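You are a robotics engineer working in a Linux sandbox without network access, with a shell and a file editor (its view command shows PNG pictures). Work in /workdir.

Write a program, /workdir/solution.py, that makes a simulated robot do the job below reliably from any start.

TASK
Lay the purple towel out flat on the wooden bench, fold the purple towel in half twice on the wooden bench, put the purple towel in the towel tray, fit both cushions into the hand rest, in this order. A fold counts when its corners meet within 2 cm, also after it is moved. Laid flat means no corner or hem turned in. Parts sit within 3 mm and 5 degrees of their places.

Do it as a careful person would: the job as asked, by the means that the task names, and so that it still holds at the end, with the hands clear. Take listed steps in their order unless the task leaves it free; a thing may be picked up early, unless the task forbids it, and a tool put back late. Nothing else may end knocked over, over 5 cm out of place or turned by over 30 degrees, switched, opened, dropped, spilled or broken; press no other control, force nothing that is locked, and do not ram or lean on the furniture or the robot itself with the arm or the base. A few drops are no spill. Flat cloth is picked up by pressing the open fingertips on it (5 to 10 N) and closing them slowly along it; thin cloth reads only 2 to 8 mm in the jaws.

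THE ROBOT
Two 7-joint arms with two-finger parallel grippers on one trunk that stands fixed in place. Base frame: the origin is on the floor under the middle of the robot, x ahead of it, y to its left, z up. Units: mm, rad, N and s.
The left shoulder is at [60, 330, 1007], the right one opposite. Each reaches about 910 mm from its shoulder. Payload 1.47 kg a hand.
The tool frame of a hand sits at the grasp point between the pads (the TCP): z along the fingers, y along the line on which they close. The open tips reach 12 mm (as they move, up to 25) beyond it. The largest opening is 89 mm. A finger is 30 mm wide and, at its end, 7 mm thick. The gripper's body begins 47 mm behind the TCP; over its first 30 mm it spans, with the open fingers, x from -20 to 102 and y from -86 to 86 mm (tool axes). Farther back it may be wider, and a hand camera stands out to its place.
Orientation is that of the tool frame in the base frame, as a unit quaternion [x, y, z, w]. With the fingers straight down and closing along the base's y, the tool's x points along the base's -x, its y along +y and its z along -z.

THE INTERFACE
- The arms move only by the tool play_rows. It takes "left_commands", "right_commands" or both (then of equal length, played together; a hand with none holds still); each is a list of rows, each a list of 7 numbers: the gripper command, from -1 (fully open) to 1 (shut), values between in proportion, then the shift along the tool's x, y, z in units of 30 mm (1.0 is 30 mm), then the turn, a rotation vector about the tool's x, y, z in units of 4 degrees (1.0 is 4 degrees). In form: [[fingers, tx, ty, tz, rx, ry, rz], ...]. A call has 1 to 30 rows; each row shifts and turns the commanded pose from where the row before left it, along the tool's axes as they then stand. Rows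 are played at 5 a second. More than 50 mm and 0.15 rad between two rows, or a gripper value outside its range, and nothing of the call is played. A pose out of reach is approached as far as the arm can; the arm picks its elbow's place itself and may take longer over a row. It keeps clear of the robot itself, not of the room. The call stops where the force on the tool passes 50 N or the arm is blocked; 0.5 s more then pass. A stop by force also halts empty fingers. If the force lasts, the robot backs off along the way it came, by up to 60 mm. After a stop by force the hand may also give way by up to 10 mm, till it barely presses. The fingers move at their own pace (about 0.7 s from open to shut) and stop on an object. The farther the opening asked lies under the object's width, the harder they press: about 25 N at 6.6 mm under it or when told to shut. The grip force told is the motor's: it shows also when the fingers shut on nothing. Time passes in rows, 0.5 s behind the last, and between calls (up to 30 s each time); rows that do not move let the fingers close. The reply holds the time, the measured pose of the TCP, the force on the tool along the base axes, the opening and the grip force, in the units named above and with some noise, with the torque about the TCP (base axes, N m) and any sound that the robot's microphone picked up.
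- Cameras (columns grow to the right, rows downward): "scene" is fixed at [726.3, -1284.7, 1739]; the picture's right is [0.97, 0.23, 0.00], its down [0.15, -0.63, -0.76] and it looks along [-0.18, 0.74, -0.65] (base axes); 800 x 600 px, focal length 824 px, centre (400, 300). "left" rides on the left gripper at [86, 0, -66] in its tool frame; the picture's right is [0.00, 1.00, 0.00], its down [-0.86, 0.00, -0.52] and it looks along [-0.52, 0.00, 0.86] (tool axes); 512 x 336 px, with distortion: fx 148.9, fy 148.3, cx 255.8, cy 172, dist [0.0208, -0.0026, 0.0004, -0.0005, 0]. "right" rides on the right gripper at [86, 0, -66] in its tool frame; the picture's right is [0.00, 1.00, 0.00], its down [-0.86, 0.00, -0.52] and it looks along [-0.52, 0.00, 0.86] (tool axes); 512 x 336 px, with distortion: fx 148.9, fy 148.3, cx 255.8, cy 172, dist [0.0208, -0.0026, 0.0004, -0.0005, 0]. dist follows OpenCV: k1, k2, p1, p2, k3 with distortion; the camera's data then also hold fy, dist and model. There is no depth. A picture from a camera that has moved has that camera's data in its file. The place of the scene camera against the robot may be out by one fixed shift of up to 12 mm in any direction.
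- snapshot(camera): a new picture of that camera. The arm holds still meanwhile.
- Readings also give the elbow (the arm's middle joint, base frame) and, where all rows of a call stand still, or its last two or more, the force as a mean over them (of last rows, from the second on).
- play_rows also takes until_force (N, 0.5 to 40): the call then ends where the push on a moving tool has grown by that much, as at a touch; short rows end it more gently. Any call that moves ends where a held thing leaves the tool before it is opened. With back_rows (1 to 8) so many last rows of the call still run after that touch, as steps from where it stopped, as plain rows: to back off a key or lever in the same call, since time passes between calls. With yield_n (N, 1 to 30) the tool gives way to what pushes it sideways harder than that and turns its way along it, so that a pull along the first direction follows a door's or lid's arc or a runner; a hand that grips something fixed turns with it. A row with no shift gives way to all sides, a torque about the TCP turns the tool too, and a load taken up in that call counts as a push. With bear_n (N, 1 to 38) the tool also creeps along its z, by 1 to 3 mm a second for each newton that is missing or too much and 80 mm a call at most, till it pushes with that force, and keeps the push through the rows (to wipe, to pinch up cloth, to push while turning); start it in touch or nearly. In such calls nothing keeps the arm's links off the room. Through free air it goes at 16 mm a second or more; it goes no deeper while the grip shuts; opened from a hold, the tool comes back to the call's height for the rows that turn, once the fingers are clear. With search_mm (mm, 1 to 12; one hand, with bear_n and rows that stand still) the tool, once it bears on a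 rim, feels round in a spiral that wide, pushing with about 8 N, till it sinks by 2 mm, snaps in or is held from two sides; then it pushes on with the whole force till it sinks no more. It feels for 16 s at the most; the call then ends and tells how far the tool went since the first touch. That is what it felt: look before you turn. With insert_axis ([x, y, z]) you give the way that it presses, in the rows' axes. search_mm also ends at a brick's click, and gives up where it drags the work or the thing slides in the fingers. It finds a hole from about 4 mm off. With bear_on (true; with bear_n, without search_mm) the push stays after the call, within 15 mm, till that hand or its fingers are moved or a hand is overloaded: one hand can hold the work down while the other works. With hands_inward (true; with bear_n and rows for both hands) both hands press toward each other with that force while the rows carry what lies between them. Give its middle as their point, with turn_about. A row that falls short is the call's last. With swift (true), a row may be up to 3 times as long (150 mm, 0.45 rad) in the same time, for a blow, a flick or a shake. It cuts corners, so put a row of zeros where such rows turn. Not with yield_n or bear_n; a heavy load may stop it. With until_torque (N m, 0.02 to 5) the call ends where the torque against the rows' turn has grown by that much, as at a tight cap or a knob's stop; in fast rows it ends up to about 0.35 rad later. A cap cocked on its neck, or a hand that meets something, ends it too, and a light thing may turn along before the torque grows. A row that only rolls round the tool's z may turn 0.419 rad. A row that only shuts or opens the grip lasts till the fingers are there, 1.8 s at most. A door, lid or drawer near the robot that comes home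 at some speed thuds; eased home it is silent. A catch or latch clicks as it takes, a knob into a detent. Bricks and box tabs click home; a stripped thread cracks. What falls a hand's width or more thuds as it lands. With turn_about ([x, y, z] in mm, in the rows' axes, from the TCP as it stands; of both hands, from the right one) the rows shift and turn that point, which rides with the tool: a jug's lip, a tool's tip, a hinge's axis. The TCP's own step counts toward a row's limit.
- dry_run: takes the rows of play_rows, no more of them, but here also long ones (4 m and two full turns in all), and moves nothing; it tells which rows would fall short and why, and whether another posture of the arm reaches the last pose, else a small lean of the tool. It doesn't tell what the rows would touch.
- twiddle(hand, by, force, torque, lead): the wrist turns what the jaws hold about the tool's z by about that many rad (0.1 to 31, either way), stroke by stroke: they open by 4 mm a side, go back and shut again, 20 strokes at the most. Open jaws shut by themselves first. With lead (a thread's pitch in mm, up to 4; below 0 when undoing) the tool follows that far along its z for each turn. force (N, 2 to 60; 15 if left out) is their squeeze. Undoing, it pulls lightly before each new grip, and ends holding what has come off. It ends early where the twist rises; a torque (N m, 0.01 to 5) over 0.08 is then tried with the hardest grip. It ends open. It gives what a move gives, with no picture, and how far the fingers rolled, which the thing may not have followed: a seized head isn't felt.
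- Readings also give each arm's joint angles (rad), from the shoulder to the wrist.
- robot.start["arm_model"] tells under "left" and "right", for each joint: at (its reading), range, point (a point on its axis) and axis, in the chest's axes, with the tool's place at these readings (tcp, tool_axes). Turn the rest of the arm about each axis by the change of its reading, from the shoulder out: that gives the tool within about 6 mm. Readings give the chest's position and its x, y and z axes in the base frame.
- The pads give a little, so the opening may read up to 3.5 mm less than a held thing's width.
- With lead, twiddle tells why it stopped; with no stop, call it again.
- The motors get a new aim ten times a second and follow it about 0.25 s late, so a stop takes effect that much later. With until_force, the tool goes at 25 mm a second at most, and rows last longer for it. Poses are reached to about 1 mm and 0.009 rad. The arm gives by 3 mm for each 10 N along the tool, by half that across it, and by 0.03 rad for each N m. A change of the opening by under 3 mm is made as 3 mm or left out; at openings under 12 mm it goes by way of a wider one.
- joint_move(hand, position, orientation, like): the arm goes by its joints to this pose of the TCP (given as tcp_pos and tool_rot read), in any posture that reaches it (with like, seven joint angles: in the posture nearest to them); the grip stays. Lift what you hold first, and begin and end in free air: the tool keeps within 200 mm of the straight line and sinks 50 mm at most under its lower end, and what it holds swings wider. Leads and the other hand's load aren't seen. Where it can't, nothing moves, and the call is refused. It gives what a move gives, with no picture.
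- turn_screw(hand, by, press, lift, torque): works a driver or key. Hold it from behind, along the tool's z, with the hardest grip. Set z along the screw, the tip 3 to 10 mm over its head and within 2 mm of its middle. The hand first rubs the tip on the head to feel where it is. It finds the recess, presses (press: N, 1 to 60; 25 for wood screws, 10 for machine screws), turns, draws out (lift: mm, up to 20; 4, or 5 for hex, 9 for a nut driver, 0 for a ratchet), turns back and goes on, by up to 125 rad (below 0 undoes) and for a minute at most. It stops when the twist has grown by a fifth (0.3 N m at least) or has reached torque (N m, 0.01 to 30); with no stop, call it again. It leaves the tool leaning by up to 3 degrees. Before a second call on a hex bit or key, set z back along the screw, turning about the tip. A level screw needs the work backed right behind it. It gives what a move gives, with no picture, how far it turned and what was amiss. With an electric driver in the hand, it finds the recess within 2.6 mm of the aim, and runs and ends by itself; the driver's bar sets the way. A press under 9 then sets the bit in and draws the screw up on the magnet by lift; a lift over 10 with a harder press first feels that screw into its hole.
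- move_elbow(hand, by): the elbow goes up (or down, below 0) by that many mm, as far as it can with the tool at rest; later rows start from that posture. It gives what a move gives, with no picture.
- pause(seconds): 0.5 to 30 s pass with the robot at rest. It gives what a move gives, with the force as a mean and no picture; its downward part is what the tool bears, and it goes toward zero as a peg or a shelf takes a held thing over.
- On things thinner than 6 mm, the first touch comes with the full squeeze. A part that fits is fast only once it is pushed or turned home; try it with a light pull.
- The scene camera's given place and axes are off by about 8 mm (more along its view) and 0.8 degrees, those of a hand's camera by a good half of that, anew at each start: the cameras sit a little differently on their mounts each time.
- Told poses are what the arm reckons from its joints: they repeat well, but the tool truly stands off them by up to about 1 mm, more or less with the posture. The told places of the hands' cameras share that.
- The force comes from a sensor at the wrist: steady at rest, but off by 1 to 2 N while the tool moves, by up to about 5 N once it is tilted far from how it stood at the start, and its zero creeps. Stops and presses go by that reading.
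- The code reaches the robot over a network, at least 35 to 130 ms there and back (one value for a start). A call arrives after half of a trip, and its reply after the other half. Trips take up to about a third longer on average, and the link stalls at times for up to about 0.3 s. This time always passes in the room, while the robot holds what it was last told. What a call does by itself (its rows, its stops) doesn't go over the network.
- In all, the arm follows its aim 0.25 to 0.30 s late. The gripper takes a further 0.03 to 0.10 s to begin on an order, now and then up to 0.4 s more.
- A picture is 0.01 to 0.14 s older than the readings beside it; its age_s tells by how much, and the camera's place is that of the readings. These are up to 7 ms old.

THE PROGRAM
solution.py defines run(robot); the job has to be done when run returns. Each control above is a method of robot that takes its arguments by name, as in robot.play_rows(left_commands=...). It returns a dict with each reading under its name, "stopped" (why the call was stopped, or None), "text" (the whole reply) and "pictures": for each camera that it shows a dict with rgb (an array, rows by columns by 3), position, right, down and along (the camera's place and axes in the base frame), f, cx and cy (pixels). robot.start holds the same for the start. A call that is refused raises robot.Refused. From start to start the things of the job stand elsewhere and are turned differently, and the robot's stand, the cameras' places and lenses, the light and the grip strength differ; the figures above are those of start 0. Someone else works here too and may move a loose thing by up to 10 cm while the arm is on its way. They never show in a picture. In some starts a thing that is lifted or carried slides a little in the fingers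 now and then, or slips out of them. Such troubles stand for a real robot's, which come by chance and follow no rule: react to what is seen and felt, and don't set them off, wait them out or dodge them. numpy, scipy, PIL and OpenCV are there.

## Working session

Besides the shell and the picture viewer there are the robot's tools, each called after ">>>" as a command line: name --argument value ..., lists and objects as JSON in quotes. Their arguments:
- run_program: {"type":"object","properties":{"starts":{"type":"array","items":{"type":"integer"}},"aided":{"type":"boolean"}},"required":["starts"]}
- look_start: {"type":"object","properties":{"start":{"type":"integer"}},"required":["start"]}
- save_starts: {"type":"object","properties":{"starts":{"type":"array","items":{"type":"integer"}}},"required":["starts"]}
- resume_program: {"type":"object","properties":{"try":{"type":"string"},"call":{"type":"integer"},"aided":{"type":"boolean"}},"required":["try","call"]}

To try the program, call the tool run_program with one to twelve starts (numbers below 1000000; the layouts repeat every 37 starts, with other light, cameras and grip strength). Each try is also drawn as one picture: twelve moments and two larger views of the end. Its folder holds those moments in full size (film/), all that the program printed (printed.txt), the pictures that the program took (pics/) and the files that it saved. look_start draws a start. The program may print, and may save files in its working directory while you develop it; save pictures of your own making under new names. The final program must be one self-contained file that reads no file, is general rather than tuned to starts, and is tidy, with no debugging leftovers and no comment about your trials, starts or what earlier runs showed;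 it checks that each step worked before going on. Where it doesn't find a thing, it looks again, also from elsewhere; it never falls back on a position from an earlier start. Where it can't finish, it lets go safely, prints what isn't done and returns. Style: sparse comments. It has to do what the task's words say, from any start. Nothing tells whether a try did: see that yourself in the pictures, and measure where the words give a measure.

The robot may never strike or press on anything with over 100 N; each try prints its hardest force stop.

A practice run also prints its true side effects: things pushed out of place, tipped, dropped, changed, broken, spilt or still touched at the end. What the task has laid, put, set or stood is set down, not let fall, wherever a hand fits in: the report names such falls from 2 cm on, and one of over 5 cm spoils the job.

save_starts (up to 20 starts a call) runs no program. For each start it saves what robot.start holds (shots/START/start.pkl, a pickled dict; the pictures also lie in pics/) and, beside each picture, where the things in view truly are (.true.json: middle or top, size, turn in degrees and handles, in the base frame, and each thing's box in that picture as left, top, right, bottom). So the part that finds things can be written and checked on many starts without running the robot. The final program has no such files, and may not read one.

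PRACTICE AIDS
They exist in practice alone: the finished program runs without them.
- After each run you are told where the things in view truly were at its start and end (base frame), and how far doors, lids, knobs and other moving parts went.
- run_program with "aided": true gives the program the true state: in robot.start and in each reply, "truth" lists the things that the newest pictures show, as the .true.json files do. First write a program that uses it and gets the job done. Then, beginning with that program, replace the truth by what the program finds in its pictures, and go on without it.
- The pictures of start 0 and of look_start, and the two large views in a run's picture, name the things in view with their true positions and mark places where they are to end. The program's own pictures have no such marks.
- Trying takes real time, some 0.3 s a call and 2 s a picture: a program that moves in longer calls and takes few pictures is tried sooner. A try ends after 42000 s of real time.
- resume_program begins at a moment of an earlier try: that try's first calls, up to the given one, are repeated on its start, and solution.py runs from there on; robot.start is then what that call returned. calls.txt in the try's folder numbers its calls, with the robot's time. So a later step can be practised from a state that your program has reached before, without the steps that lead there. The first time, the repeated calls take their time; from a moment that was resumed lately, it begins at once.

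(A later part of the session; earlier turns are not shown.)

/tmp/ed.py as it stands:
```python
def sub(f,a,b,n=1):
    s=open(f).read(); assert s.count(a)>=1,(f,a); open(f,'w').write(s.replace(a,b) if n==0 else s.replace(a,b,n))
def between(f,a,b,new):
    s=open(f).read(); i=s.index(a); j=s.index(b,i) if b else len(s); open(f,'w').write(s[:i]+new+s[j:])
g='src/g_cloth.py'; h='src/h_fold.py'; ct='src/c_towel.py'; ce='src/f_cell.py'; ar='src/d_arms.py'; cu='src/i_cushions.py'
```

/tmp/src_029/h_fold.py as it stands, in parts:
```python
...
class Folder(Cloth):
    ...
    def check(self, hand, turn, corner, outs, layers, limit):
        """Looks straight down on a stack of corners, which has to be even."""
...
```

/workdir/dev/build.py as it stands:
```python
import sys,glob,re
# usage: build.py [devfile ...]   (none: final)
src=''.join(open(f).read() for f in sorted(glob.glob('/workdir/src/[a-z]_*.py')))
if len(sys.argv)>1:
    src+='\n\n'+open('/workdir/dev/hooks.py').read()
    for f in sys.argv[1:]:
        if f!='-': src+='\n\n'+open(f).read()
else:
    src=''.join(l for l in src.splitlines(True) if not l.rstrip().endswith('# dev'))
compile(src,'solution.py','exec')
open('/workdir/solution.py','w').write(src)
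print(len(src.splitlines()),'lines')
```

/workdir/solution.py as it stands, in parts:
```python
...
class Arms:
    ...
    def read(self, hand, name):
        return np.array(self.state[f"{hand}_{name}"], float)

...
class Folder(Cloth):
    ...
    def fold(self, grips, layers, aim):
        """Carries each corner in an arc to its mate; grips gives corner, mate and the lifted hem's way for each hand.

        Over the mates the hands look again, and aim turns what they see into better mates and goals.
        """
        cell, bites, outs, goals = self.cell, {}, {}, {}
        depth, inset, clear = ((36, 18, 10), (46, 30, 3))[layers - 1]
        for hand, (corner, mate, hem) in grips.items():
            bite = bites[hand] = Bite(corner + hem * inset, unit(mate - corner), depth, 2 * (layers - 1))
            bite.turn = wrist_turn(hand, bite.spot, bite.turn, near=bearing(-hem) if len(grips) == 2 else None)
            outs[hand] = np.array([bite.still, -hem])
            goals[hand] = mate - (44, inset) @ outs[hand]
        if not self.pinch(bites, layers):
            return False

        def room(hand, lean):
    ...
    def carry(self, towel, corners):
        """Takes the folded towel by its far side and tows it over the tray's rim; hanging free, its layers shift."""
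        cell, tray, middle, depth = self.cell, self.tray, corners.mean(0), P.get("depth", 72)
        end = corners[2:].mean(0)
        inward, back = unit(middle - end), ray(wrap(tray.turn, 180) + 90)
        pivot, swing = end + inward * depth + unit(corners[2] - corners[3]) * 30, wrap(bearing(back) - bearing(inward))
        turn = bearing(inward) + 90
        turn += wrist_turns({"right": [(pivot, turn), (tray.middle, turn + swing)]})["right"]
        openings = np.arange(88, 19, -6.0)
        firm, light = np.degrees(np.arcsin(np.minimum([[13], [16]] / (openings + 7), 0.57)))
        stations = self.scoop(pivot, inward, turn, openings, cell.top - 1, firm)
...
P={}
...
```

```bash
cd /workdir && cat src/f_cell.py src/z_run.py src/i_cushions.py
```

```text
OVERVIEWS = [(690, -430), (500, -480), (760, -250), (680, -640), (520, -220)]


class Unfinished(Exception):
    pass


class Cell(Arms):
    """The arms with their cameras, over the bench."""

    def __init__(self, robot):
        super().__init__(robot)
        self.mount = {hand: calibrate(robot.start["pictures"][hand]) for hand in HANDS}
        self.top = 750.0
        self.place = np.array([565.0, 50.0])

    def picture(self, hand):
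        return View(self.robot.snapshot(camera=hand)["pictures"][hand], self.mount[hand])

    def over(self, xy, height, turn, lean=(0, 0)):
        """Pose with the shut fingertips at this height over the bench."""
        at = pose(raised(xy, self.top + height), turn, lean)
        return shifted(at, -frame(at)[:, 2] * tip_length(0))

    def stretched(self, hand, xy, height, turn, lean=(0, 0)):
        """Like over, but leaning away from the shoulder as far as it takes to get there."""
        way = heading(hand, xy)
        turn = np.clip(turn, way - 160, way + 160)
        poses = [self.over(xy, height + 0.3 * more, turn, lean + ray(way) * more) for more in range(0, 50, 3)]
        return next((at for at in poses if slack(hand, at) > 12), poses[-1])

    def viewpoint(self, hand, xy, height):
        """Pose from which the camera takes in the bench round a spot, with the arm neither folded nor stretched."""
        def tilted(tilt):
            at = pose(np.zeros(3), 0, (tilt, 0))
            ahead = height * np.tan(np.radians(max(12 - tilt, 0)))
            return shifted(at, raised(xy + (ahead, 0), self.top + height) - frame(at) @ LENS)

        def strain(at):
            return abs(at[4] - 12) + max(400 - norm(wrist(hand, at)[:2]), 0) + max(10 - slack(hand, at), 0)

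        at = min(map(tilted, range(-12, 34, 3)), key=strain)
        while slack(hand, at) < 5:
            at = shifted(at, np.outer([-10, 0, 1.5], ray(heading(hand, at))).ravel())
        return at

    def parked(self, hand):
        return pose([450, 290, self.top + 420], 0, (0, 20)) if hand == "left" else pose([450, -500, self.top + 380], 0)

    def travel(self, goals, clear=130):
        """Goes to the goals by a way above all that stands on the bench; a hand with no goal parks."""
        goals = {hand: goals.get(hand, self.parked(hand)) for hand in HANDS}
        rise, across_to = {}, {}
        for hand, goal in goals.items():
            rise[hand], across_to[hand] = self.at(hand), goal.copy()
            for at in (rise[hand], across_to[hand]):
                at[2] = max(at[2], self.top + clear)
        if max(rise[hand][2] - self.at(hand)[2] for hand in HANDS) > 10:
            self.move(rise)
        for hand in HANDS:
            self.raise_elbow(hand)
        if not self.move(across_to):
            return False
        for hand in HANDS:
            self.raise_elbow(hand)
        down = {hand: goal for hand, goal in goals.items() if goal[2] < across_to[hand][2]}
        return not down or self.move(down)

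    def look(self, hand, xy, height):
        self.jaws = {hand: OPEN for hand in HANDS}
        self.travel({hand: self.viewpoint(hand, np.asarray(xy, float), height)})
        return self.picture(hand)

    def locate(self, finder, name, height, hint=None):
        """Looks for a thing, from elsewhere if need be, until it is seen lying right under the camera."""
        spots = list(OVERVIEWS)
        for _ in range(len(spots) + 6):
            if hint is None and not spots:
                break
            view = self.look("right", spots.pop(0), 360) if hint is None else self.look("right", hint, height)
            box = finder(view, self.top)
            if box is not None and hint is not None and norm(box.middle - hint) < 12:
                return box, view
            hint = None if box is None else box.middle
        raise Unfinished(f"the {name} is not in sight")

    def survey(self):
        """Feels the bench's height at a bare spot, and chooses the place for the towel clear of the other things."""
        view = self.look("right", (560, -200), 370)
        plan = Plan(view, (330, -600), (800, 300), self.top + 15, 3.0)
        room = ndimage.distance_transform_edt(np.pad(closed(plan.wood, 2), 1))[1:-1, 1:-1] * plan.cell
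        merit = 5 * np.minimum(room, 80) - norm(plan.xy - (510, -130))
        spot = plan.xy[np.unravel_index(merit.argmax(), merit.shape)]
        self.jaws["right"] = 0
        self.travel({"right": self.over(spot, 70, 0)})
        if self.move({"right": self.over(spot, -75, 0)}, 5, until_force=5):
            raise Unfinished("the bench was not felt")
        self.grip(["right"], *[0] * 5, bear_n=5)
        self.top = self.at("right")[2] - tip_length(0)
        note("survey", spot, round(self.top, 2))  # dev
        note("touch")  # dev
        towel = grown(opened(plan.purple, 1), 10)
        things = opened(plan.grey | plan.pink | plan.gold, 2) & ~towel & (plan.xy[..., 1] < 0)
        edge = max([plan.xy[blob][:, 1].max() for blob in blobs(things, 100)], default=-200)
        self.place[1] = np.clip(edge + 270, 35, 110)
        note("place", self.place, edge)  # dev

    def withdraw(self):
        """Sets down whatever is still held and parks both hands."""
        for hand in HANDS:
            if self.width(hand) > self.jaws[hand] + 1.2:
                self.move({hand: self.stretched(hand, self.at(hand)[:2], 5, self.at(hand)[3])}, 5, until_force=4)
                self.grip([hand], min(self.width(hand) + 25, OPEN))
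        self.travel({})


def run(robot):
    cell = Cell(robot)
    undone = ["the towel is not folded twice and in its tray", "the cushions are not both in the hand rest"]
    try:
        cell.survey()
        tray = Folder(cell).stow()
        undone.pop(0)
        Fitter(cell, tray).fit()
    except (Unfinished, robot.Refused) as reason:
        print(f"Stopped ({reason}): {', and '.join(undone)}.")
    cell.withdraw()


SEAT = REST[2] - 8.5
CARRY = SEAT + CUSHION[2] + 14


class Grip:
    """A way to move a level cushion: held across or lengthwise, the fingers leaning along their pads."""

    def __init__(self, top, places, lengthwise, lean, sides):
        self.top, self.places, self.lengthwise, self.lean, self.sides = top, list(places), lengthwise, lean, sides
        self.width = CUSHION[1 - lengthwise] - 4
        self.opening = min(self.width + 17, OPEN)
        self.offset = np.zeros(2)

    def pose(self, end, base=None, above=0.0):
        """The hand's pose at the first or the second place, with the cushion's base this high over the bench."""
        box = self.places[end]
        base = box.height - PAD_LEVEL if base is None else base
        turn = wrist_turn("right", box.middle, box.turn + 90 * self.lengthwise + self.sides[end], 360)
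        level = self.top + base + above + 16 + 9 * np.sin(np.radians(self.lean)) + self.offset[1]
        at = pose(raised(box.middle - ray(turn) * self.offset[0], level), turn, ray(turn) * self.lean)
        return shifted(at, -frame(at)[:, 2] * tip_length(self.width))

    def cost(self, others):
        half, tip = self.opening / 2, tip_length(self.opening)
        finger = ((15, 7, 0), (9, 14, 18), (9, 24, 48))
        hull = [(x * wide, half + out, tip - back) for wide, out, back in finger for x in (-1, 1)]
        hull = np.array(hull + [(-20, half + 42, -47), (20, half + 42, -47), (102, 25, -47), (-42, 40, -77)])
        hull = np.vstack([hull, hull * (1, -1, 1)])
        cost = self.lean + 15 * self.lengthwise
        for end, place in enumerate(self.places):
            at, high = self.pose(end), self.pose(end, CARRY)
            points = at[:3] + hull @ frame(at).T
            for box in others:
                if box is not place and box.height > place.height - 10:
                    cost += 5 * np.maximum(5 - box.gap(points[:, :2]), 0) @ (points[:, 2] < self.top + box.height + 10)
            twist = abs(high[3] - heading("right", high))
            cost += 40 * max(3 - slack("right", high), 0) + 0.03 * twist + 3 * max(twist - 125, 0)
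        return cost


class Fitter:
    """Seats the cushions in the hand rest."""

    def __init__(self, cell, tray):
        self.cell, self.tray = cell, tray
        self.rest = self.home = None
        self.seated = []

    def lying(self, view):
        """The cushions on top of the rest."""
        found = cushions_in(view, self.cell.top, SEAT)
        return [cushion_at(view, self.cell.top, box) for box in found if self.rest.gap(box.middle) < 5]

    def loose(self, view):
        """All that shows of cushions on the bench, and those of them that show whole."""
        cell, spots = self.cell, [self.rest.middle - (110, 0)] + OVERVIEWS
        while True:
            eye, shrink = view.place[:2], 1 - SEAT / (view.place[2] - cell.top - PAD_LEVEL)
            found = cushions_in(view, cell.top, 0)
            found = [box for box in found if self.rest.gap(eye + (box.middle - eye) * shrink) > 5]
            whole = [box for box in found if (np.abs(box.size - CUSHION[:2] - 3) < 11).all()]
            keep_pic("loose")  # dev
            if whole:
                return found, whole
            if not spots:
                raise Unfinished("no cushion is in sight that lies pad up")
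            view = cell.look("right", spots.pop(0), 300)

    def take(self, cushions, goal, others):
        """Picks up the cushion that is easiest to bring to the goal; gives the grip, or None if it holds nothing."""
        cell = self.cell
        ways = product(cushions, (0, 1), range(0, 46, 5), product((0, 180), repeat=2))
        grip = min((Grip(cell.top, (box, goal), *way) for box, *way in ways), key=lambda grip: grip.cost(others))
        note("grip", grip.lengthwise, grip.lean, grip.sides, round(grip.cost(others)))  # dev
        cell.jaws["right"] = OPEN
        cell.travel({"right": grip.pose(0, above=75)})
        seen = cushion_at(cell.picture("right"), cell.top, grip.places[0])
        keep_pic("hover")  # dev
        note("seen", seen.middle, round(seen.turn, 1), round(seen.fit, 2), grip.places[0].own(seen.middle))  # dev
        if seen.fit < 0.5:
            return None
        grip.places[0], cell.jaws["right"] = seen, grip.opening
        if cell.move({"right": grip.pose(0, above=45)}, 8) and cell.move({"right": grip.pose(0)}, until_force=8):
            cell.grip(["right"], grip.width - 12)
        note("closed")  # dev
        if self.holds(grip):
            # Leaning fingers push the cushion ahead a little as they shut.
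            grip.offset = np.array([grip.lean / 20 + 0.7 * grip.lengthwise, self.height(grip, 0)])
            cell.move({"right": grip.pose(0, CARRY)}, 25)
            return grip
        self.release(grip)

    def holds(self, grip):
        return -9 < self.cell.width("right") - grip.width < 3

    def release(self, grip):
        self.cell.grip(["right"], grip.width + 7)
        self.cell.shift(["right"], [0, 0, 30], 10)
        note("released")  # dev

    def lower(self, grip, end):
        """Carries the cushion over one of its places and down till it touches; gives its height over that place."""
        cell = self.cell
        cell.move({"right": [grip.pose(end, CARRY), grip.pose(end, above=24)]}, 25)
        note("above")  # dev
        if self.holds(grip):
            cell.move({"right": grip.pose(end, above=-9)}, 3, until_force=4)
        note("touch", round(self.height(grip, end), 1))  # dev
        note("touch")  # dev
        return self.height(grip, end)

    def height(self, grip, end):
        return self.cell.at("right")[2] - grip.pose(end)[2]

    def insert(self, grip):
        """Lowers the cushion into its pocket, feeling for it if it meets the rim; if that fails, takes it back."""
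        cell = self.cell
        if 3.5 < self.lower(grip, 1) < 20 and self.holds(grip):
            down = frame(cell.at("right")).T @ (0, 0, -1)
            cell.grip(["right"], *[cell.jaws["right"]] * 3, bear_n=9, search_mm=6, insert_axis=down.tolist())
            note("search", round(self.height(grip, 1), 1))  # dev
            note("search")  # dev
        if not -6 < self.height(grip, 1) < 5.5 and self.holds(grip):
            cell.move({"right": grip.pose(1, CARRY)}, 25)
            self.lower(grip, 0)
        self.release(grip)

    def sits(self, cushion, pockets):
        """Presses a cushion home with the shut fingers and feels from its height whether it is in."""
        if any(norm(cushion.middle - place) < 6 for place in self.seated):
            return True
        if all(norm(cushion.middle - pocket.middle) > 14 for pocket in pockets):
            return False
        cell, way = self.cell, heading("right", cushion.middle)
        for lean in range(0, 46, 5):
            edge = 15 * ray(-lean) * (lean > 0)
            home = cell.over(cushion.middle + ray(way) * edge[0], SEAT + CUSHION[2] - edge[1], way, ray(way) * lean)
            if slack("right", shifted(home, [0, 0, 30])) > 3:
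                break
        cell.jaws["right"] = 0
        cell.travel({"right": shifted(home, [0, 0, 25])})
        cell.move({"right": shifted(home, [0, 0, -12])}, 3, until_force=10)
        proud = cell.at("right")[2] - home[2] + 0.3 * cell.read("right", "contact_force")[2]
        note("proud", round(proud, 1), lean)  # dev
        note("pressed")  # dev
        cell.shift(["right"], [0, 0, 30], 15)
        if -8 < proud < 3:
            self.seated.append(cushion.middle)
        return -8 < proud < 3

    def fit(self):
        cell = self.cell
        for _ in range(12):
            rest, view = cell.locate(rest_in, "hand rest", REST[2] + 170, self.rest and self.rest.middle)
            self.rest = rest
            pockets = [Box(rest.middle + step * ray(rest.turn), rest.turn, POCKET, SEAT + PAD_LEVEL)
                       for step in (-POCKET_STEP, POCKET_STEP)]
            lying = self.lying(view)
            note("pockets", rest.middle, round(rest.turn, 1), round(rest.fit, 2), [(rest.own(f.middle), round(wrap(f.turn - rest.turn, 180), 1), round(f.fit, 2)) for f in lying])  # dev
            keep_pic("rest")  # dev
            others = lying + [self.tray, Box(rest.middle, rest.turn, REST[:2] + (0, 8), REST[2])]
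            astray = [cushion for cushion in lying if not self.sits(cushion, pockets)]
            if astray:
                grip = self.take(astray, self.home, others)
                if grip:
                    self.lower(grip, 1)
                    self.release(grip)
            elif len(lying) == 2:
                return
            else:
                free = [pocket for pocket in pockets if all(pocket.gap(cushion.middle) > 0 for cushion in lying)]
                farthest = max(free, key=lambda pocket: norm(pocket.middle - SHOULDER["right"][:2]))
                found, whole = self.loose(view)
                grip = self.take(whole, farthest, others + found)
                if grip:
                    self.home = grip.places[0]
                    self.insert(grip)
        raise Unfinished("a cushion would not go in")
```

```bash
cd /workdir && diff /tmp/src_041/h_fold.py src/h_fold.py | head -120; cat dev/e21.py dev/e25.py; cat dev/hooks.py
```

```text
4c4,6
< SHAPES = [((LONG - 4, SHORT - 1), (15, 11), 8.5, 0.965), ((LONG + 2, 136), (18, 17), 12, 0.9), ((203, 143), (16, 16), 13, 0.85)]
---
> SHAPES = [((LONG - 4, SHORT - 1), (15, 11), 8.5, 0.965),
>           ((LONG + 2, 136), (18, 17), 12, 0.9),
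>           ((203, 143), (16, 16), 13, 0.85)]
14,16c16,22
<     def check(self, hand, turn, corner, outs, layers, limit):
<         """Looks straight down on a stack of corners, which has to be even."""
<         cell, ahead = self.cell, 14 * (ray(turn) @ outs.sum(0) < 0)
---
>     def __init__(self, cell):
>         super().__init__(cell)
>         self.overhang = 0.0
> 
>     def peer(self, hand, turn, corner, layers, ahead=0):
>         """Looks straight down on a stack of corners from close by."""
>         cell = self.cell
18,22c24,33
<         stagger = stagger_in(cell.picture(hand), cell.top + 5 * layers, corner, outs)
<         keep("k%03d_%d%s" % (DEV["calls"], layers, hand[0]), (DEV["pic"], DEV["truth"], cell.mount[hand], corner, outs))  # dev
<         note("check", hand, layers, stagger)  # dev
<         if norm(stagger / limit) > P.get("strict", 1):
<             raise Spoilt
---
>         return Plan(cell.picture(hand), corner - 90, corner + 90, cell.top + 5 * layers, 0.5)
> 
>     def scoop(self, pivot, inward, turn, openings, floor, leans):
>         """Poses in which the inner finger stays over the pivot while the outer one slides along the floor."""
>         stations = []
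>         for opening, lean in np.broadcast(openings, np.radians(leans)):
>             tips = raised(pivot - inward * opening / 2 * np.cos(lean), floor + (7 + opening / 2) * np.sin(lean))
>             at = pose(tips, turn, inward * np.degrees(lean))
>             stations.append(shifted(at, -frame(at)[:, 2] * tip_length(opening)))
>         return np.array(stations)
27c38
<         Over the mates the hands look again, and aim turns what they see into better goals.
---
>         Over the mates the hands look again, and aim turns what they see into better mates and goals.
29c40
<         cell, bites = self.cell, {}
---
>         cell, bites, outs, goals = self.cell, {}, {}, {}
33a45,46
>             outs[hand] = np.array([bite.still, -hem])
>             goals[hand] = mate - (44, inset) @ outs[hand]
36,41d48
<         mates = {hand: mate for hand, (_, mate, _) in grips.items()}
<         outs = {hand: np.array([bites[hand].still, -hem]) for hand, (_, _, hem) in grips.items()}
<         goals = {hand: mates[hand] - (44, inset - P.get("skew", -3) * (layers - 1)) @ outs[hand] for hand in grips}
< 
<         def room(lean):
<             return min(slack(hand, cell.over(goals[hand] + 44 * bite.still, 25, 0, -bite.still * lean)) for hand, bite in bites.items())
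43,46c50,58
<         def arc(angles):
<             return {hand: [cell.over(bite.spot + (goals[hand] - bite.spot) * (1 - np.cos(a)) / 2,
<                                      0.4 * norm(goals[hand] - bite.spot) * np.sin(a) + 3 * layers + (3.5 * layers + 3 + clear) * a / np.pi,
<                                      bite.turn, bite.still * lean * min(np.cos(a), 0)) for a in np.radians(angles)] for hand, bite in bites.items()}
---
>         def room(hand, lean):
>             way = bites[hand].still
>             return slack(hand, cell.over(goals[hand] + 44 * way, 25, 0, -way * lean))
> 
>         def station(hand, angle):
>             bite, span = bites[hand], goals[hand] - bites[hand].spot
>             height = 0.4 * norm(span) * np.sin(angle) + 3 * layers + (3.5 * layers + 3 + clear) * angle / np.pi
>             spot = bite.spot + span * (1 - np.cos(angle)) / 2
>             return cell.over(spot, height, bite.turn, bite.still * lean * min(np.cos(angle), 0))
48c60
<         lean = next((lean for lean in range(22, 0, -2) if room(lean) > 2), 0)
---
>         lean = next((lean for lean in range(22, 0, -2) if all(room(hand, lean) > 2 for hand in grips)), 0)
49a62
>         mates = {hand: mate for hand, (_, mate, _) in grips.items()}
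51c64
<             cell.move(arc(angles), 30)
---
>             cell.move({hand: [station(hand, angle) for angle in np.radians(angles)] for hand in grips}, 30)
55,60c68,69
<             views = {}
<             for hand in grips:
<                 views[hand] = cell.picture(hand)
<                 keep("d%03d_%d%s" % (DEV["calls"], layers, hand[0]), (DEV["pic"], DEV["truth"], cell.mount[hand], mates[hand], outs[hand], goals[hand]))  # dev
<                 mates[hand] = corner_in(views[hand], cell.top + 6 * layers - 1, mates[hand], outs[hand])
<             before, goals = goals, aim(views, mates, outs, goals)
---
>             before, (mates, goals) = goals, aim({hand: cell.picture(hand) for hand in grips}, mates, outs, goals)
>             if layers == 2: keep("d%03d_2l" % DEV["calls"], (DEV["pic"], DEV["truth"], cell.mount["left"], grips["left"][1], outs["left"], before["left"]))  # dev
64c73
<         cell.move(arc([180]), 5)
---
>         cell.move({hand: station(hand, np.pi) for hand in grips}, 5)
66,68c75,77
<         openings = np.arange(8 + 5 * layers, depth + 10 + 10 * layers, 7.0)
<         cell.trace({hand: self.scoop(goals[hand] - 2 * layers * bite.still, -bite.still, bite.turn, openings, cell.top + 6 * layers + clear, lean)
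<                     for hand, bite in bites.items()}, openings)
---
>         openings, floor = np.arange(8 + 5 * layers, depth + 10 + 10 * layers, 7.0), cell.top + 6 * layers + clear
>         cell.trace({hand: self.scoop(goals[hand] - 2 * layers * b.still, -b.still, b.turn, openings, floor, lean)
>                     for hand, b in bites.items()}, openings)
70c79
<         cell.move({hand: pose(cell.at(hand)[:3] + raised(8 * bite.still, 75), bite.turn) for hand, bite in bites.items()}, 20)
---
>         cell.move({hand: pose(cell.at(hand)[:3] + raised(8 * b.still, 75), b.turn) for hand, b in bites.items()}, 20)
73c82
<             self.check(hand, bite.turn, mates[hand], outs[hand][::-1] if layers == 1 else outs[hand], 2 * layers, ((18, 14), (20, 18))[layers - 1])
---
>             self.check_fold(hand, bite.turn, mates[hand], outs[hand], layers)
75a85,98
>     def check_fold(self, hand, turn, mate, outs, layers):
>         """The corners have to meet; the lowest is hidden by now, but it was seen before it was covered."""
>         if layers == 1:
>             outs, bottom, limit, ahead = outs[::-1], (0, 0), (19, 17), 0
>         else:
>             bottom, limit, ahead = (-self.overhang, 0), (18, 25), 28
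>         outer, top = stack_in(self.peer(hand, turn, mate, 2 * layers, ahead), mate, outs)
>         keep("k%03d_%d%s" % (DEV["calls"], 2 * layers, hand[0]), (DEV["pic"], DEV["truth"], self.cell.mount[hand], mate, outs))  # dev
>         note("check", hand, 2 * layers, outer - top, outer - bottom)  # dev
>         if norm((outer - np.minimum(top, bottom)) / limit) > 1:
>             raise Spoilt
_carry = Folder.carry
def trial(self, towel, corners):
    DEV['carry'] = 1; log('V', P.get('depth'), P.get('aside'))
    try:
        return _carry(self, towel, corners)
    finally:
        DEV['carry'] = 0
Folder.carry = trial
_look = Cloth.look
def timed(self, *a):
    if self.cell.state['time_s'] > LIMIT and not DEV.get('carry'): raise Unfinished('time')
    return _look(self, *a)
Cloth.look = timed
_fit = Fitter.fit
def fit(self):
    P['things'] = 1; _fit(self); log('FITTED')
Fitter.fit = fit
_run = run
def run(robot):
    log('place', P)
    try:
        _run(robot)
    except Exception:
        log(traceback.format_exc())
    note('end')
LIMIT = 700
_carry = Folder.carry
def trial(self, towel, corners):
    DEV['carry'] = 1; log('V', P.get('v'), '')
    try:
        return _carry(self, towel, corners)
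    except Spoilt:
        if ONCE: raise Unfinished('once')
        raise
    finally:
        DEV['carry'] = 0
Folder.carry = trial
_look = Cloth.look
def timed(self, *a):
    if self.cell.state['time_s'] > LIMIT and not DEV.get('carry') and not (a and a[0] > 1): raise Unfinished('time')
    return _look(self, *a)
Cloth.look = timed
_fit = Fitter.fit
def fit(self):
    if CUSHIONS: P['things'] = 1; _fit(self); log('FITTED')
Fitter.fit = fit
_run = run
def run(robot):
    try:
        _run(robot)
    except Exception:
        log(traceback.format_exc())
    note('end')
LIMIT, ONCE, CUSHIONS = 200, True, True
import pickle, time, builtins, traceback
LOG = open('log.txt', 'a', buffering=1)
np.set_printoptions(precision=1, suppress=True, linewidth=220, legacy='1.25')
DEV = {'cell': None, 'n': 0, 'calls': 0, 't0': time.time()}
def log(*a): builtins.print(*a, file=LOG)
def thing(name):
    return [o for o in DEV.get('truth') or [] if o['name'] == name]
def tw():
    t = thing('purple towel')
    return 'T %s open %.2f top %d' % (np.array(t[0]['own_corners']).astype(int).tolist(), t[0]['lies_open'], t[0]['top_z']) if t else ''
def note(tag, *a):
    c = DEV['cell']
    if a:
        log('*', tag, *a); return
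    log('[%d] %s t=%.1f wall=%d' % (DEV['calls'], tag, c.state.get('time_s', 0), time.time() - DEV['t0']),
        *['%s %s sw%d F%s w%.1f g%.0f' % (h[0], c.at(h), c.swivel(h), c.read(h, 'contact_force'), c.width(h), c.read(h, 'gripper_force')) for h in HANDS if c.at(h)[2] < 950 or c.jaws[h] < 20])
    if P.get('things'): log('      ', things())
    elif tw(): log('      ', tw())
def things():
    R = thing('hand rest')
    if R: DEV['rest'] = R[0]
    R = DEV.get('rest')
    if not R: return 'Q'
    c = np.array(R['centre'][:2])
    return 'Q rest %s %s t%s ' % (R['centre'], R['yaw'], R['tilt']) + ' '.join('c%s %s t%s rel%s' % (o['centre'], o['yaw'], o['tilt'], turned(np.array(o['centre'][:2]) - c, -R['yaw'])) for o in thing('cushion'))
def keep_pic(name):
    DEV['k'] = DEV.get('k', 0) + 1
    keep('p%02d_%s' % (DEV['k'], name), (DEV['pic'], DEV.get('truth'), DEV['mount']))
def keep(name, obj):
    pickle.dump(obj, open(name + '.pkl', 'wb'))
def note_towel(t):
    DEV['n'] += 1
    keep('v%02d' % DEV['n'], (DEV['pic'], DEV.get('truth'), DEV['mount']))
    log('[%d] look v%02d area %.2f' % (DEV['calls'], DEV['n'], t.area / 112000), [(tp.point.astype(int).tolist(), round(float(tp.grade), 2)) for tp in t.tips])
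    if tw(): log('      ', tw())
class Spy:
    def __init__(s, robot):
        s._r = robot; s.start = robot.start; s.Refused = robot.Refused
        DEV['truth'] = robot.start.get('truth')
    def __getattr__(s, name):
        f = getattr(s._r, name)
        def call(**k):
            r = f(**k); DEV['calls'] += 1
            if r.get('truth'): DEV['truth'] = r['truth']
            if r.get('left_elbow') is not None and r['left_elbow'][1] > 345 and DEV['calls'] > 2: log('   TXT[%d] elbow' % DEV['calls'], np.array(r['left_elbow']), np.array(r['left_tcp_pos']), np.degrees(r['left_joint angles']))
            if name == 'snapshot':
                DEV['pic'] = r['pictures'][k['camera']]
                DEV['mount'] = DEV['cell'].mount.get(k['camera']) if DEV['cell'] else None
            else:
                extra = [l[:200] for l in r['text'].split('\n') if l and not l.startswith(('time_s', 'left_', 'right_', 'chest', 'left joints', 'right joints', 'hardest press', 'stops so far'))]
                extra = [e if 'as much as was asked' not in e else 'touch' for e in extra]
                extra = [e for e in extra if name != 'move_elbow' or 'out of reach' not in e]
                if extra: log('   TXT[%d]' % DEV['calls'], extra)
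            return r
        return call
_init = Cell.__init__
def _cell_init(self, robot):
    DEV['cell'] = self
    resumed = robot.start.get('time_s', 1) != 0
    if resumed:
        first = pickle.load(open('/workdir/shots/%d/start.pkl' % START, 'rb'))
        robot.start['pictures'] = first['pictures']; robot.start['arm_model'] = first['arm_model']
        if not robot.start.get('truth'): robot.start['truth'] = robot.snapshot(camera='scene').get('truth')
    _init(self, Spy(robot))
    if resumed:
        self.jaws = {h: (self.width(h) if self.width(h) > 12 else 0) for h in HANDS}
        self.jaws = {h: (OPEN if w > 86 else w) for h, w in self.jaws.items()}
    log('mount', self.mount)
    keep('mount', self.mount)
Cell.__init__ = _cell_init
def shot(cam, name):
    r = DEV['cell'].robot.snapshot(camera=cam)
    keep(name, (r['pictures'][cam], DEV.get('truth'), DEV['cell'].mount.get(cam)))

def corners(): return np.array(thing('purple towel')[0]['own_corners'])
import os
START=int(os.getcwd().split('start')[-1].split('_')[0])
P={}

def crn(tag=''):
    shot('scene', 'tmp'); C = corners().astype(float); D = norm(C[:, None, :2] - C[:, :2])
    log('R', tag, 'spread %.0f rel %s z %s' % (D.max(), (C - C[C[:, 2].argmin()])[:, :2].astype(int).tolist(), (C[:, 2] - 740).astype(int).tolist()), 'at', C.mean(0)[:2])
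def snap(cam, name):
    from PIL import Image
    r = DEV['cell'].robot.snapshot(camera=cam); DEV['s'] = DEV.get('s', 0) + 1
    Image.fromarray(r['pictures'][cam]['rgb']).save('s%02d_%s.png' % (DEV['s'], name))
def close_up(hands, tag, layers):
    if sys._getframe(1).f_code.co_name == 'fold' or sys._getframe(2).f_code.co_name == 'fold':
        for h in hands:
            DEV['cell'].picture(h); DEV['c'] = DEV.get('c', 0) + 1
            keep('c%02d_%s%d%s' % (DEV['c'], tag, layers, h[0]), (DEV['pic'], DEV.get('truth'), DEV['mount'], DEV['cell'].at(h)))
import sys
```

```bash
cd /workdir && python3 - <<'E'
exec(open('/tmp/ed.py').read())
sub(h,'corners.mean(0), P.get("depth", 72)','corners.mean(0), 72')
sub(h,'''        depth, inset, clear = ((36, 18, 10), (46, 30, 3))[layers - 1]
''','''        # The second fold stops a little short of the hem, so that the lower half still shows for the check.
        depth, inset, short, clear = ((36, 18, 0, 10), (46, 30, 3, 3))[layers - 1]
''')
sub(h,'goals[hand] = mate - (44, inset) @ outs[hand]','goals[hand] = mate - (44, inset + short) @ outs[hand]')
E
python3 dev/build.py && grep -n 'P\.\|DEV\|note\|keep\|close_up' solution.py; awk 'length>120' solution.py | wc -l; cat src/c_towel.py
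```

```text
1447 lines
36:    return v / np.maximum(np.linalg.norm(v, axis=-1, keepdims=True), 1e-9)
561:    """Half turns to add to each hand's (point, turn) stations, to spare the wrists and keep the hands apart."""
583:    """How far the upper arm is turned from its best set, which keeps the left elbow off the wall."""
0


class Tip:
    """A point of the towel's outline that sticks out; grade tells how much it looks like a flat corner."""

    def __init__(self, line, index):
        self.index = index
        self.point = line[index]
        arms = [line[(index + sign * np.arange(6, 40)) % len(line)] for sign in (-1, 1)]
        fits = [fit_line(arm) for arm in arms]
        self.hems = np.array([fit[1] for fit in fits])
        self.angle = np.degrees(np.arccos(np.clip(self.hems[0] @ self.hems[1], -1, 1)))
        self.out = across(unit(self.hems[0] - self.hems[1]))
        blunt = 20.0
        if 25 < self.angle < 150:
            apex = crossing(*fits[0][:2], *fits[1][:2])
            blunt = norm(line - apex).min()
            if blunt < 6:
                self.point = apex
        self.runs = [straight_run(line, index, sign) for sign in (-1, 1)]
        flaw = ((self.angle - 90) / 13) ** 2 + (max(blunt - 2.5, 0) / 2.5) ** 2
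        flaw += sum((max(fit[2] - 0.35, 0) / 0.6) ** 2 for fit in fits)
        self.grade = np.exp(-flaw / 2) * (0.4 + 0.6 * min(min(self.runs) / 90, 1))
        self.long, self.sure, self.slant, self.white = 0, 0.0, 45, False

    def read_stripes(self, spots, slopes, rim, band):
        """The long hem crosses the stripes; how far off the first one lies tells a corner from the end of a fold."""
        near = slopes[norm(spots - self.point) < 135]
        votes = ((near @ self.hems.T) ** 2).sum(0)
        self.long = int(votes.argmax())
        self.sure = abs(votes[0] - votes[1]) / (votes.sum() + 4) * min(self.grade / 0.4, 1)
        sign = 2 * self.long - 1
        along, short = ((self.index + way * np.arange(140)) % len(rim) for way in (sign, -sign))
        first = 20 + np.argmax(np.r_[band[along[20:]], True])
        self.white = rim[short[10:70]].mean() > 0.85
        if self.white:
            self.grade *= max(np.exp(-((first - FIRST_STRIPE[1]) / 11) ** 2), 0.6 if first > 60 else 0.2)
        elif band[short[20:min(self.runs[1 - self.long], 100)]].any():
            self.grade *= 0.15
        else:
            hidden = self.runs[self.long] < min(first, 95)
            self.grade *= max(np.exp(-((first - FIRST_STRIPE[0]) / 8) ** 2), 0.45 if hidden else 0.15)

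    def side(self, length):
        """Which of the two hems has this length."""
        return self.long if length == LONG else 1 - self.long

    def points_at(self, other, length, within):
        off = wrap(bearing(other.point - self.point) - bearing(self.hems[self.side(length)]))
        return np.exp(-(off / within) ** 2)

    def end(self, other):
        """This tip as one end of a diagonal."""
        end = copy(self)
        end.out, end.slant = unit(self.out + unit(self.point - other.point)), 90
        return end

    def hem_end(self, line, most):
        """The farthest place at which the long hem lies single."""
        sign, run = 2 * self.long - 1, self.runs[self.long]
        kink = Tip(line, (self.index + sign * run) % len(line))
        bend = 180 - kink.angle if kink.hems.sum(0) @ kink.out < 0 else 0
        clear = run - 35
        if bend >= 50:
            clear = max(clear - 45 / np.tan(np.radians(max(180 - 2 * bend, 5))), 2 * run - 425)
        end = Tip(line, (self.index + sign * int(min(clear, most))) % len(line))
        end.out, end.slant, end.grade = unit(end.out + 0.3 * self.hems[self.long]), 17, 0.4
        return end


def straight_run(line, index, sign):
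    """How far the outline goes on from a point without a kink."""
    ahead = line[(index + sign * np.arange(4, min(len(line), 470))) % len(line)]
    heading = np.unwrap(bearing(ahead[14:] - ahead[:-14]), period=360)
    kinks = np.flatnonzero((np.abs(heading[14:] - heading[:-14]) > 19) | (np.abs(heading[14:] - heading[0]) > 40))
    return 4 + (kinks[0] + 21 if len(kinks) else len(ahead))


class Towel:
    """The towel as one picture shows it from above."""

    def __init__(self, plan, mask, pale):
        self.plan, self.mask, self.pale = plan, mask, pale
        self.line = plan.outline(mask)
        self.middle = plan.xy[mask].mean(0)
        self.area = mask.sum() * plan.cell ** 2
        turn = wrap(bearing(np.roll(self.line, -13, 0) - self.line) - bearing(self.line - np.roll(self.line, 13, 0)))
        peaks = np.flatnonzero((turn == ndimage.maximum_filter1d(turn, 31, mode="wrap")) & (turn > 30))
        self.tips = [Tip(self.line, k) for k in peaks]
        slopes = np.stack(np.gradient(ndimage.gaussian_filter(pale.astype(float), 2)), -1)[mask]
        inward = across(unit(np.roll(self.line, -5, 0) - np.roll(self.line, 5, 0)))
        rim, band = (plan.at(pale, self.line + depth * inward) > 0.5 for depth in (6, 14))
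        for tip in self.tips:
            tip.read_stripes(plan.xy[mask], slopes, rim, band)

    def white(self, start, end):
        """How much of the hem between two corners is white."""
        inward = unit(self.middle - (start + end) / 2)
        strip = np.linspace(start, end, 40) + np.arange(3, 20)[:, None, None] * inward
        return float(self.plan.at(self.pale, strip).mean())

    def quad(self):
        """Near left, near right, far right and far left corner, and how far the outline strays from that figure."""
        line = self.line
        ends = [np.argmax(line @ ray(way)) for way in (135, -135, -45, 45)]
        sides = [line[(a + np.arange((b - a) % len(line))) % len(line)] for a, b in zip(ends, np.roll(ends, -1))]
        if min(len(side) for side in sides) < 70:
            return line[ends], np.inf
        corners = np.array([crossing(*fit_line(sides[k - 1][-90:-8])[:2], *fit_line(sides[k][8:90])[:2])
                            for k in range(4)])
        bows = [np.abs((side - a) @ across(unit(b - a))).max()
                for side, a, b in zip(sides, corners, np.roll(corners, -1, 0))]
        return corners, max(0.6 * max(bows), max(norm(line - corner).min() for corner in corners))

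    def shaped(self, size, within, flaw, fill):
        """The corners, if the outline is a rectangle of that size (across and along the robot's view)."""
        corners, stray = self.quad()
        sides = norm(corners - np.roll(corners, -1, 0))
        note("sides", sides, round(stray, 1), round(self.area / np.prod(size), 2))  # dev
        fits = (np.abs(sides - np.tile(size, 2)) < np.tile(within, 2)).all()
        return corners if fits and stray < flaw and self.area > fill * np.prod(size) else None


def cloth_masks(plan, tray=None):
    """Where the plan shows the towel, and its stripes; in the pale tray, only those between purple count."""
    core = opened(plan.purple, 2)
    level = np.median(plan.light[core]) if core.any() else 0
    pale = plan.seen & (plan.blue > 0.15) & (plan.red < -0.05) & (plan.blue < 0.42) & (plan.light > level - 0.15)
    dyed = plan.seen & (plan.blue > 0.25) & (plan.red < 0.09) & (plan.light > level - 1.1)
    if tray:
        pale &= (tray.gap(plan.xy) > 8) | closed(core, 9)
        dyed &= (tray.gap(plan.xy) > 8) | plan.purple
    mask = closed(opened((pale & grown(core, 26)) | (dyed & grown(core, 6)), 1), 2)
    return mask, opened(pale & mask & (plan.red < -0.1), 2)


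def towel_in(view, z, tray=None):
    rough = Plan(view, (150, -800), (1000, 750), z, 4.0)
    parts = blobs(closed(opened(rough.purple, 1), 5), 300)
    if not parts:
        return None
    spots = rough.xy[parts[0]]
    plan = Plan(view, spots.min(0) - 50, spots.max(0) + 50, z)
    mask, pale = cloth_masks(plan, tray)
    mask = ndimage.binary_fill_holes(blobs(mask, 1)[0])
    return Towel(plan, mask, pale & mask)


def cloth_near(view, z, guess, outs):
    """The spots of cloth round a corner, measured from it along the two ways out."""
    plan = Plan(view, guess - 60, guess + 60, z, 0.5)
    return (plan.xy[cloth_masks(plan)[0]] - guess) @ np.transpose(outs)


def hem_reach(spots, way, lane):
    """How far the spots reach one way on a narrow lane; nan if it holds too few."""
    band = spots[(np.abs(spots[:, 1 - way] - lane) < 6) & (spots[:, way] < 35), way]
    return np.sort(band)[-96] + 0.5 if len(band) >= 400 else np.nan


def corner_in(view, z, guess, outs):
    """The towel's corner near a guess, from the reach of its two hems; the guess if they are not plain to see."""
    spots, reach = cloth_near(view, z, guess, outs), np.zeros(2)
    for way in (0, 1, 0, 1):
        reach[way] = hem_reach(spots, way, reach[1 - way] - 14)
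    return guess + np.linalg.solve(outs, reach) if np.abs(reach).max() < 30 else guess


def stripe_in(plan, origin, along, near, far):
    """How far from the origin the last stripe crosses a lane between near and far, or None."""
    steps = np.arange(near, far, 0.5)
    lane = origin + steps[:, None, None] * along + np.arange(-8, 9)[:, None] * across(along)
    pale = plan.at(cloth_masks(plan)[1], lane).mean(1)
    bands = blobs(pale[None] > 0.4, 5)
    return max((np.average(steps, weights=pale * band[0]) for band in bands if band.sum() < 34), default=None)


def layer_ends(plan, corner, outs, way, aside):
    """Where the outermost and the top layer end along a lane; the top one's edge shows as a sharp shade."""
    steps = np.arange(-60, 40, 0.5)
    lane = corner + steps[:, None, None] * outs[way] + (aside - np.arange(10))[:, None] * outs[1 - way]
    light, purple = (plan.at(layer, lane).mean(1) for layer in (plan.light, plan.purple))
    drop = light[:-8] - light[8:]
    edges = steps[4:-4][(drop > 0.1) & (drop == ndimage.maximum_filter1d(drop, 9))]
    last = max(steps[purple > 0.5], default=99)
    if abs(last) > 38.5:
        return 99, -99
    outer = max([last, *edges[edges < last + (15, 3)[way]]])
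    return outer, min([outer, *edges[edges > outer - 45]])


def stack_in(plan, corner, outs):
    """How far the outermost and the top layer of a stack reach past a corner, at its short and its long hem."""
    outer, top = np.array([[0.0, 0], [-15, -15]])
    for way in (0, 1, 0, 1):
        outer[way], top[way] = layer_ends(plan, corner, outs, way, top[1 - way] - (5, 16)[way])
    return outer, top
```

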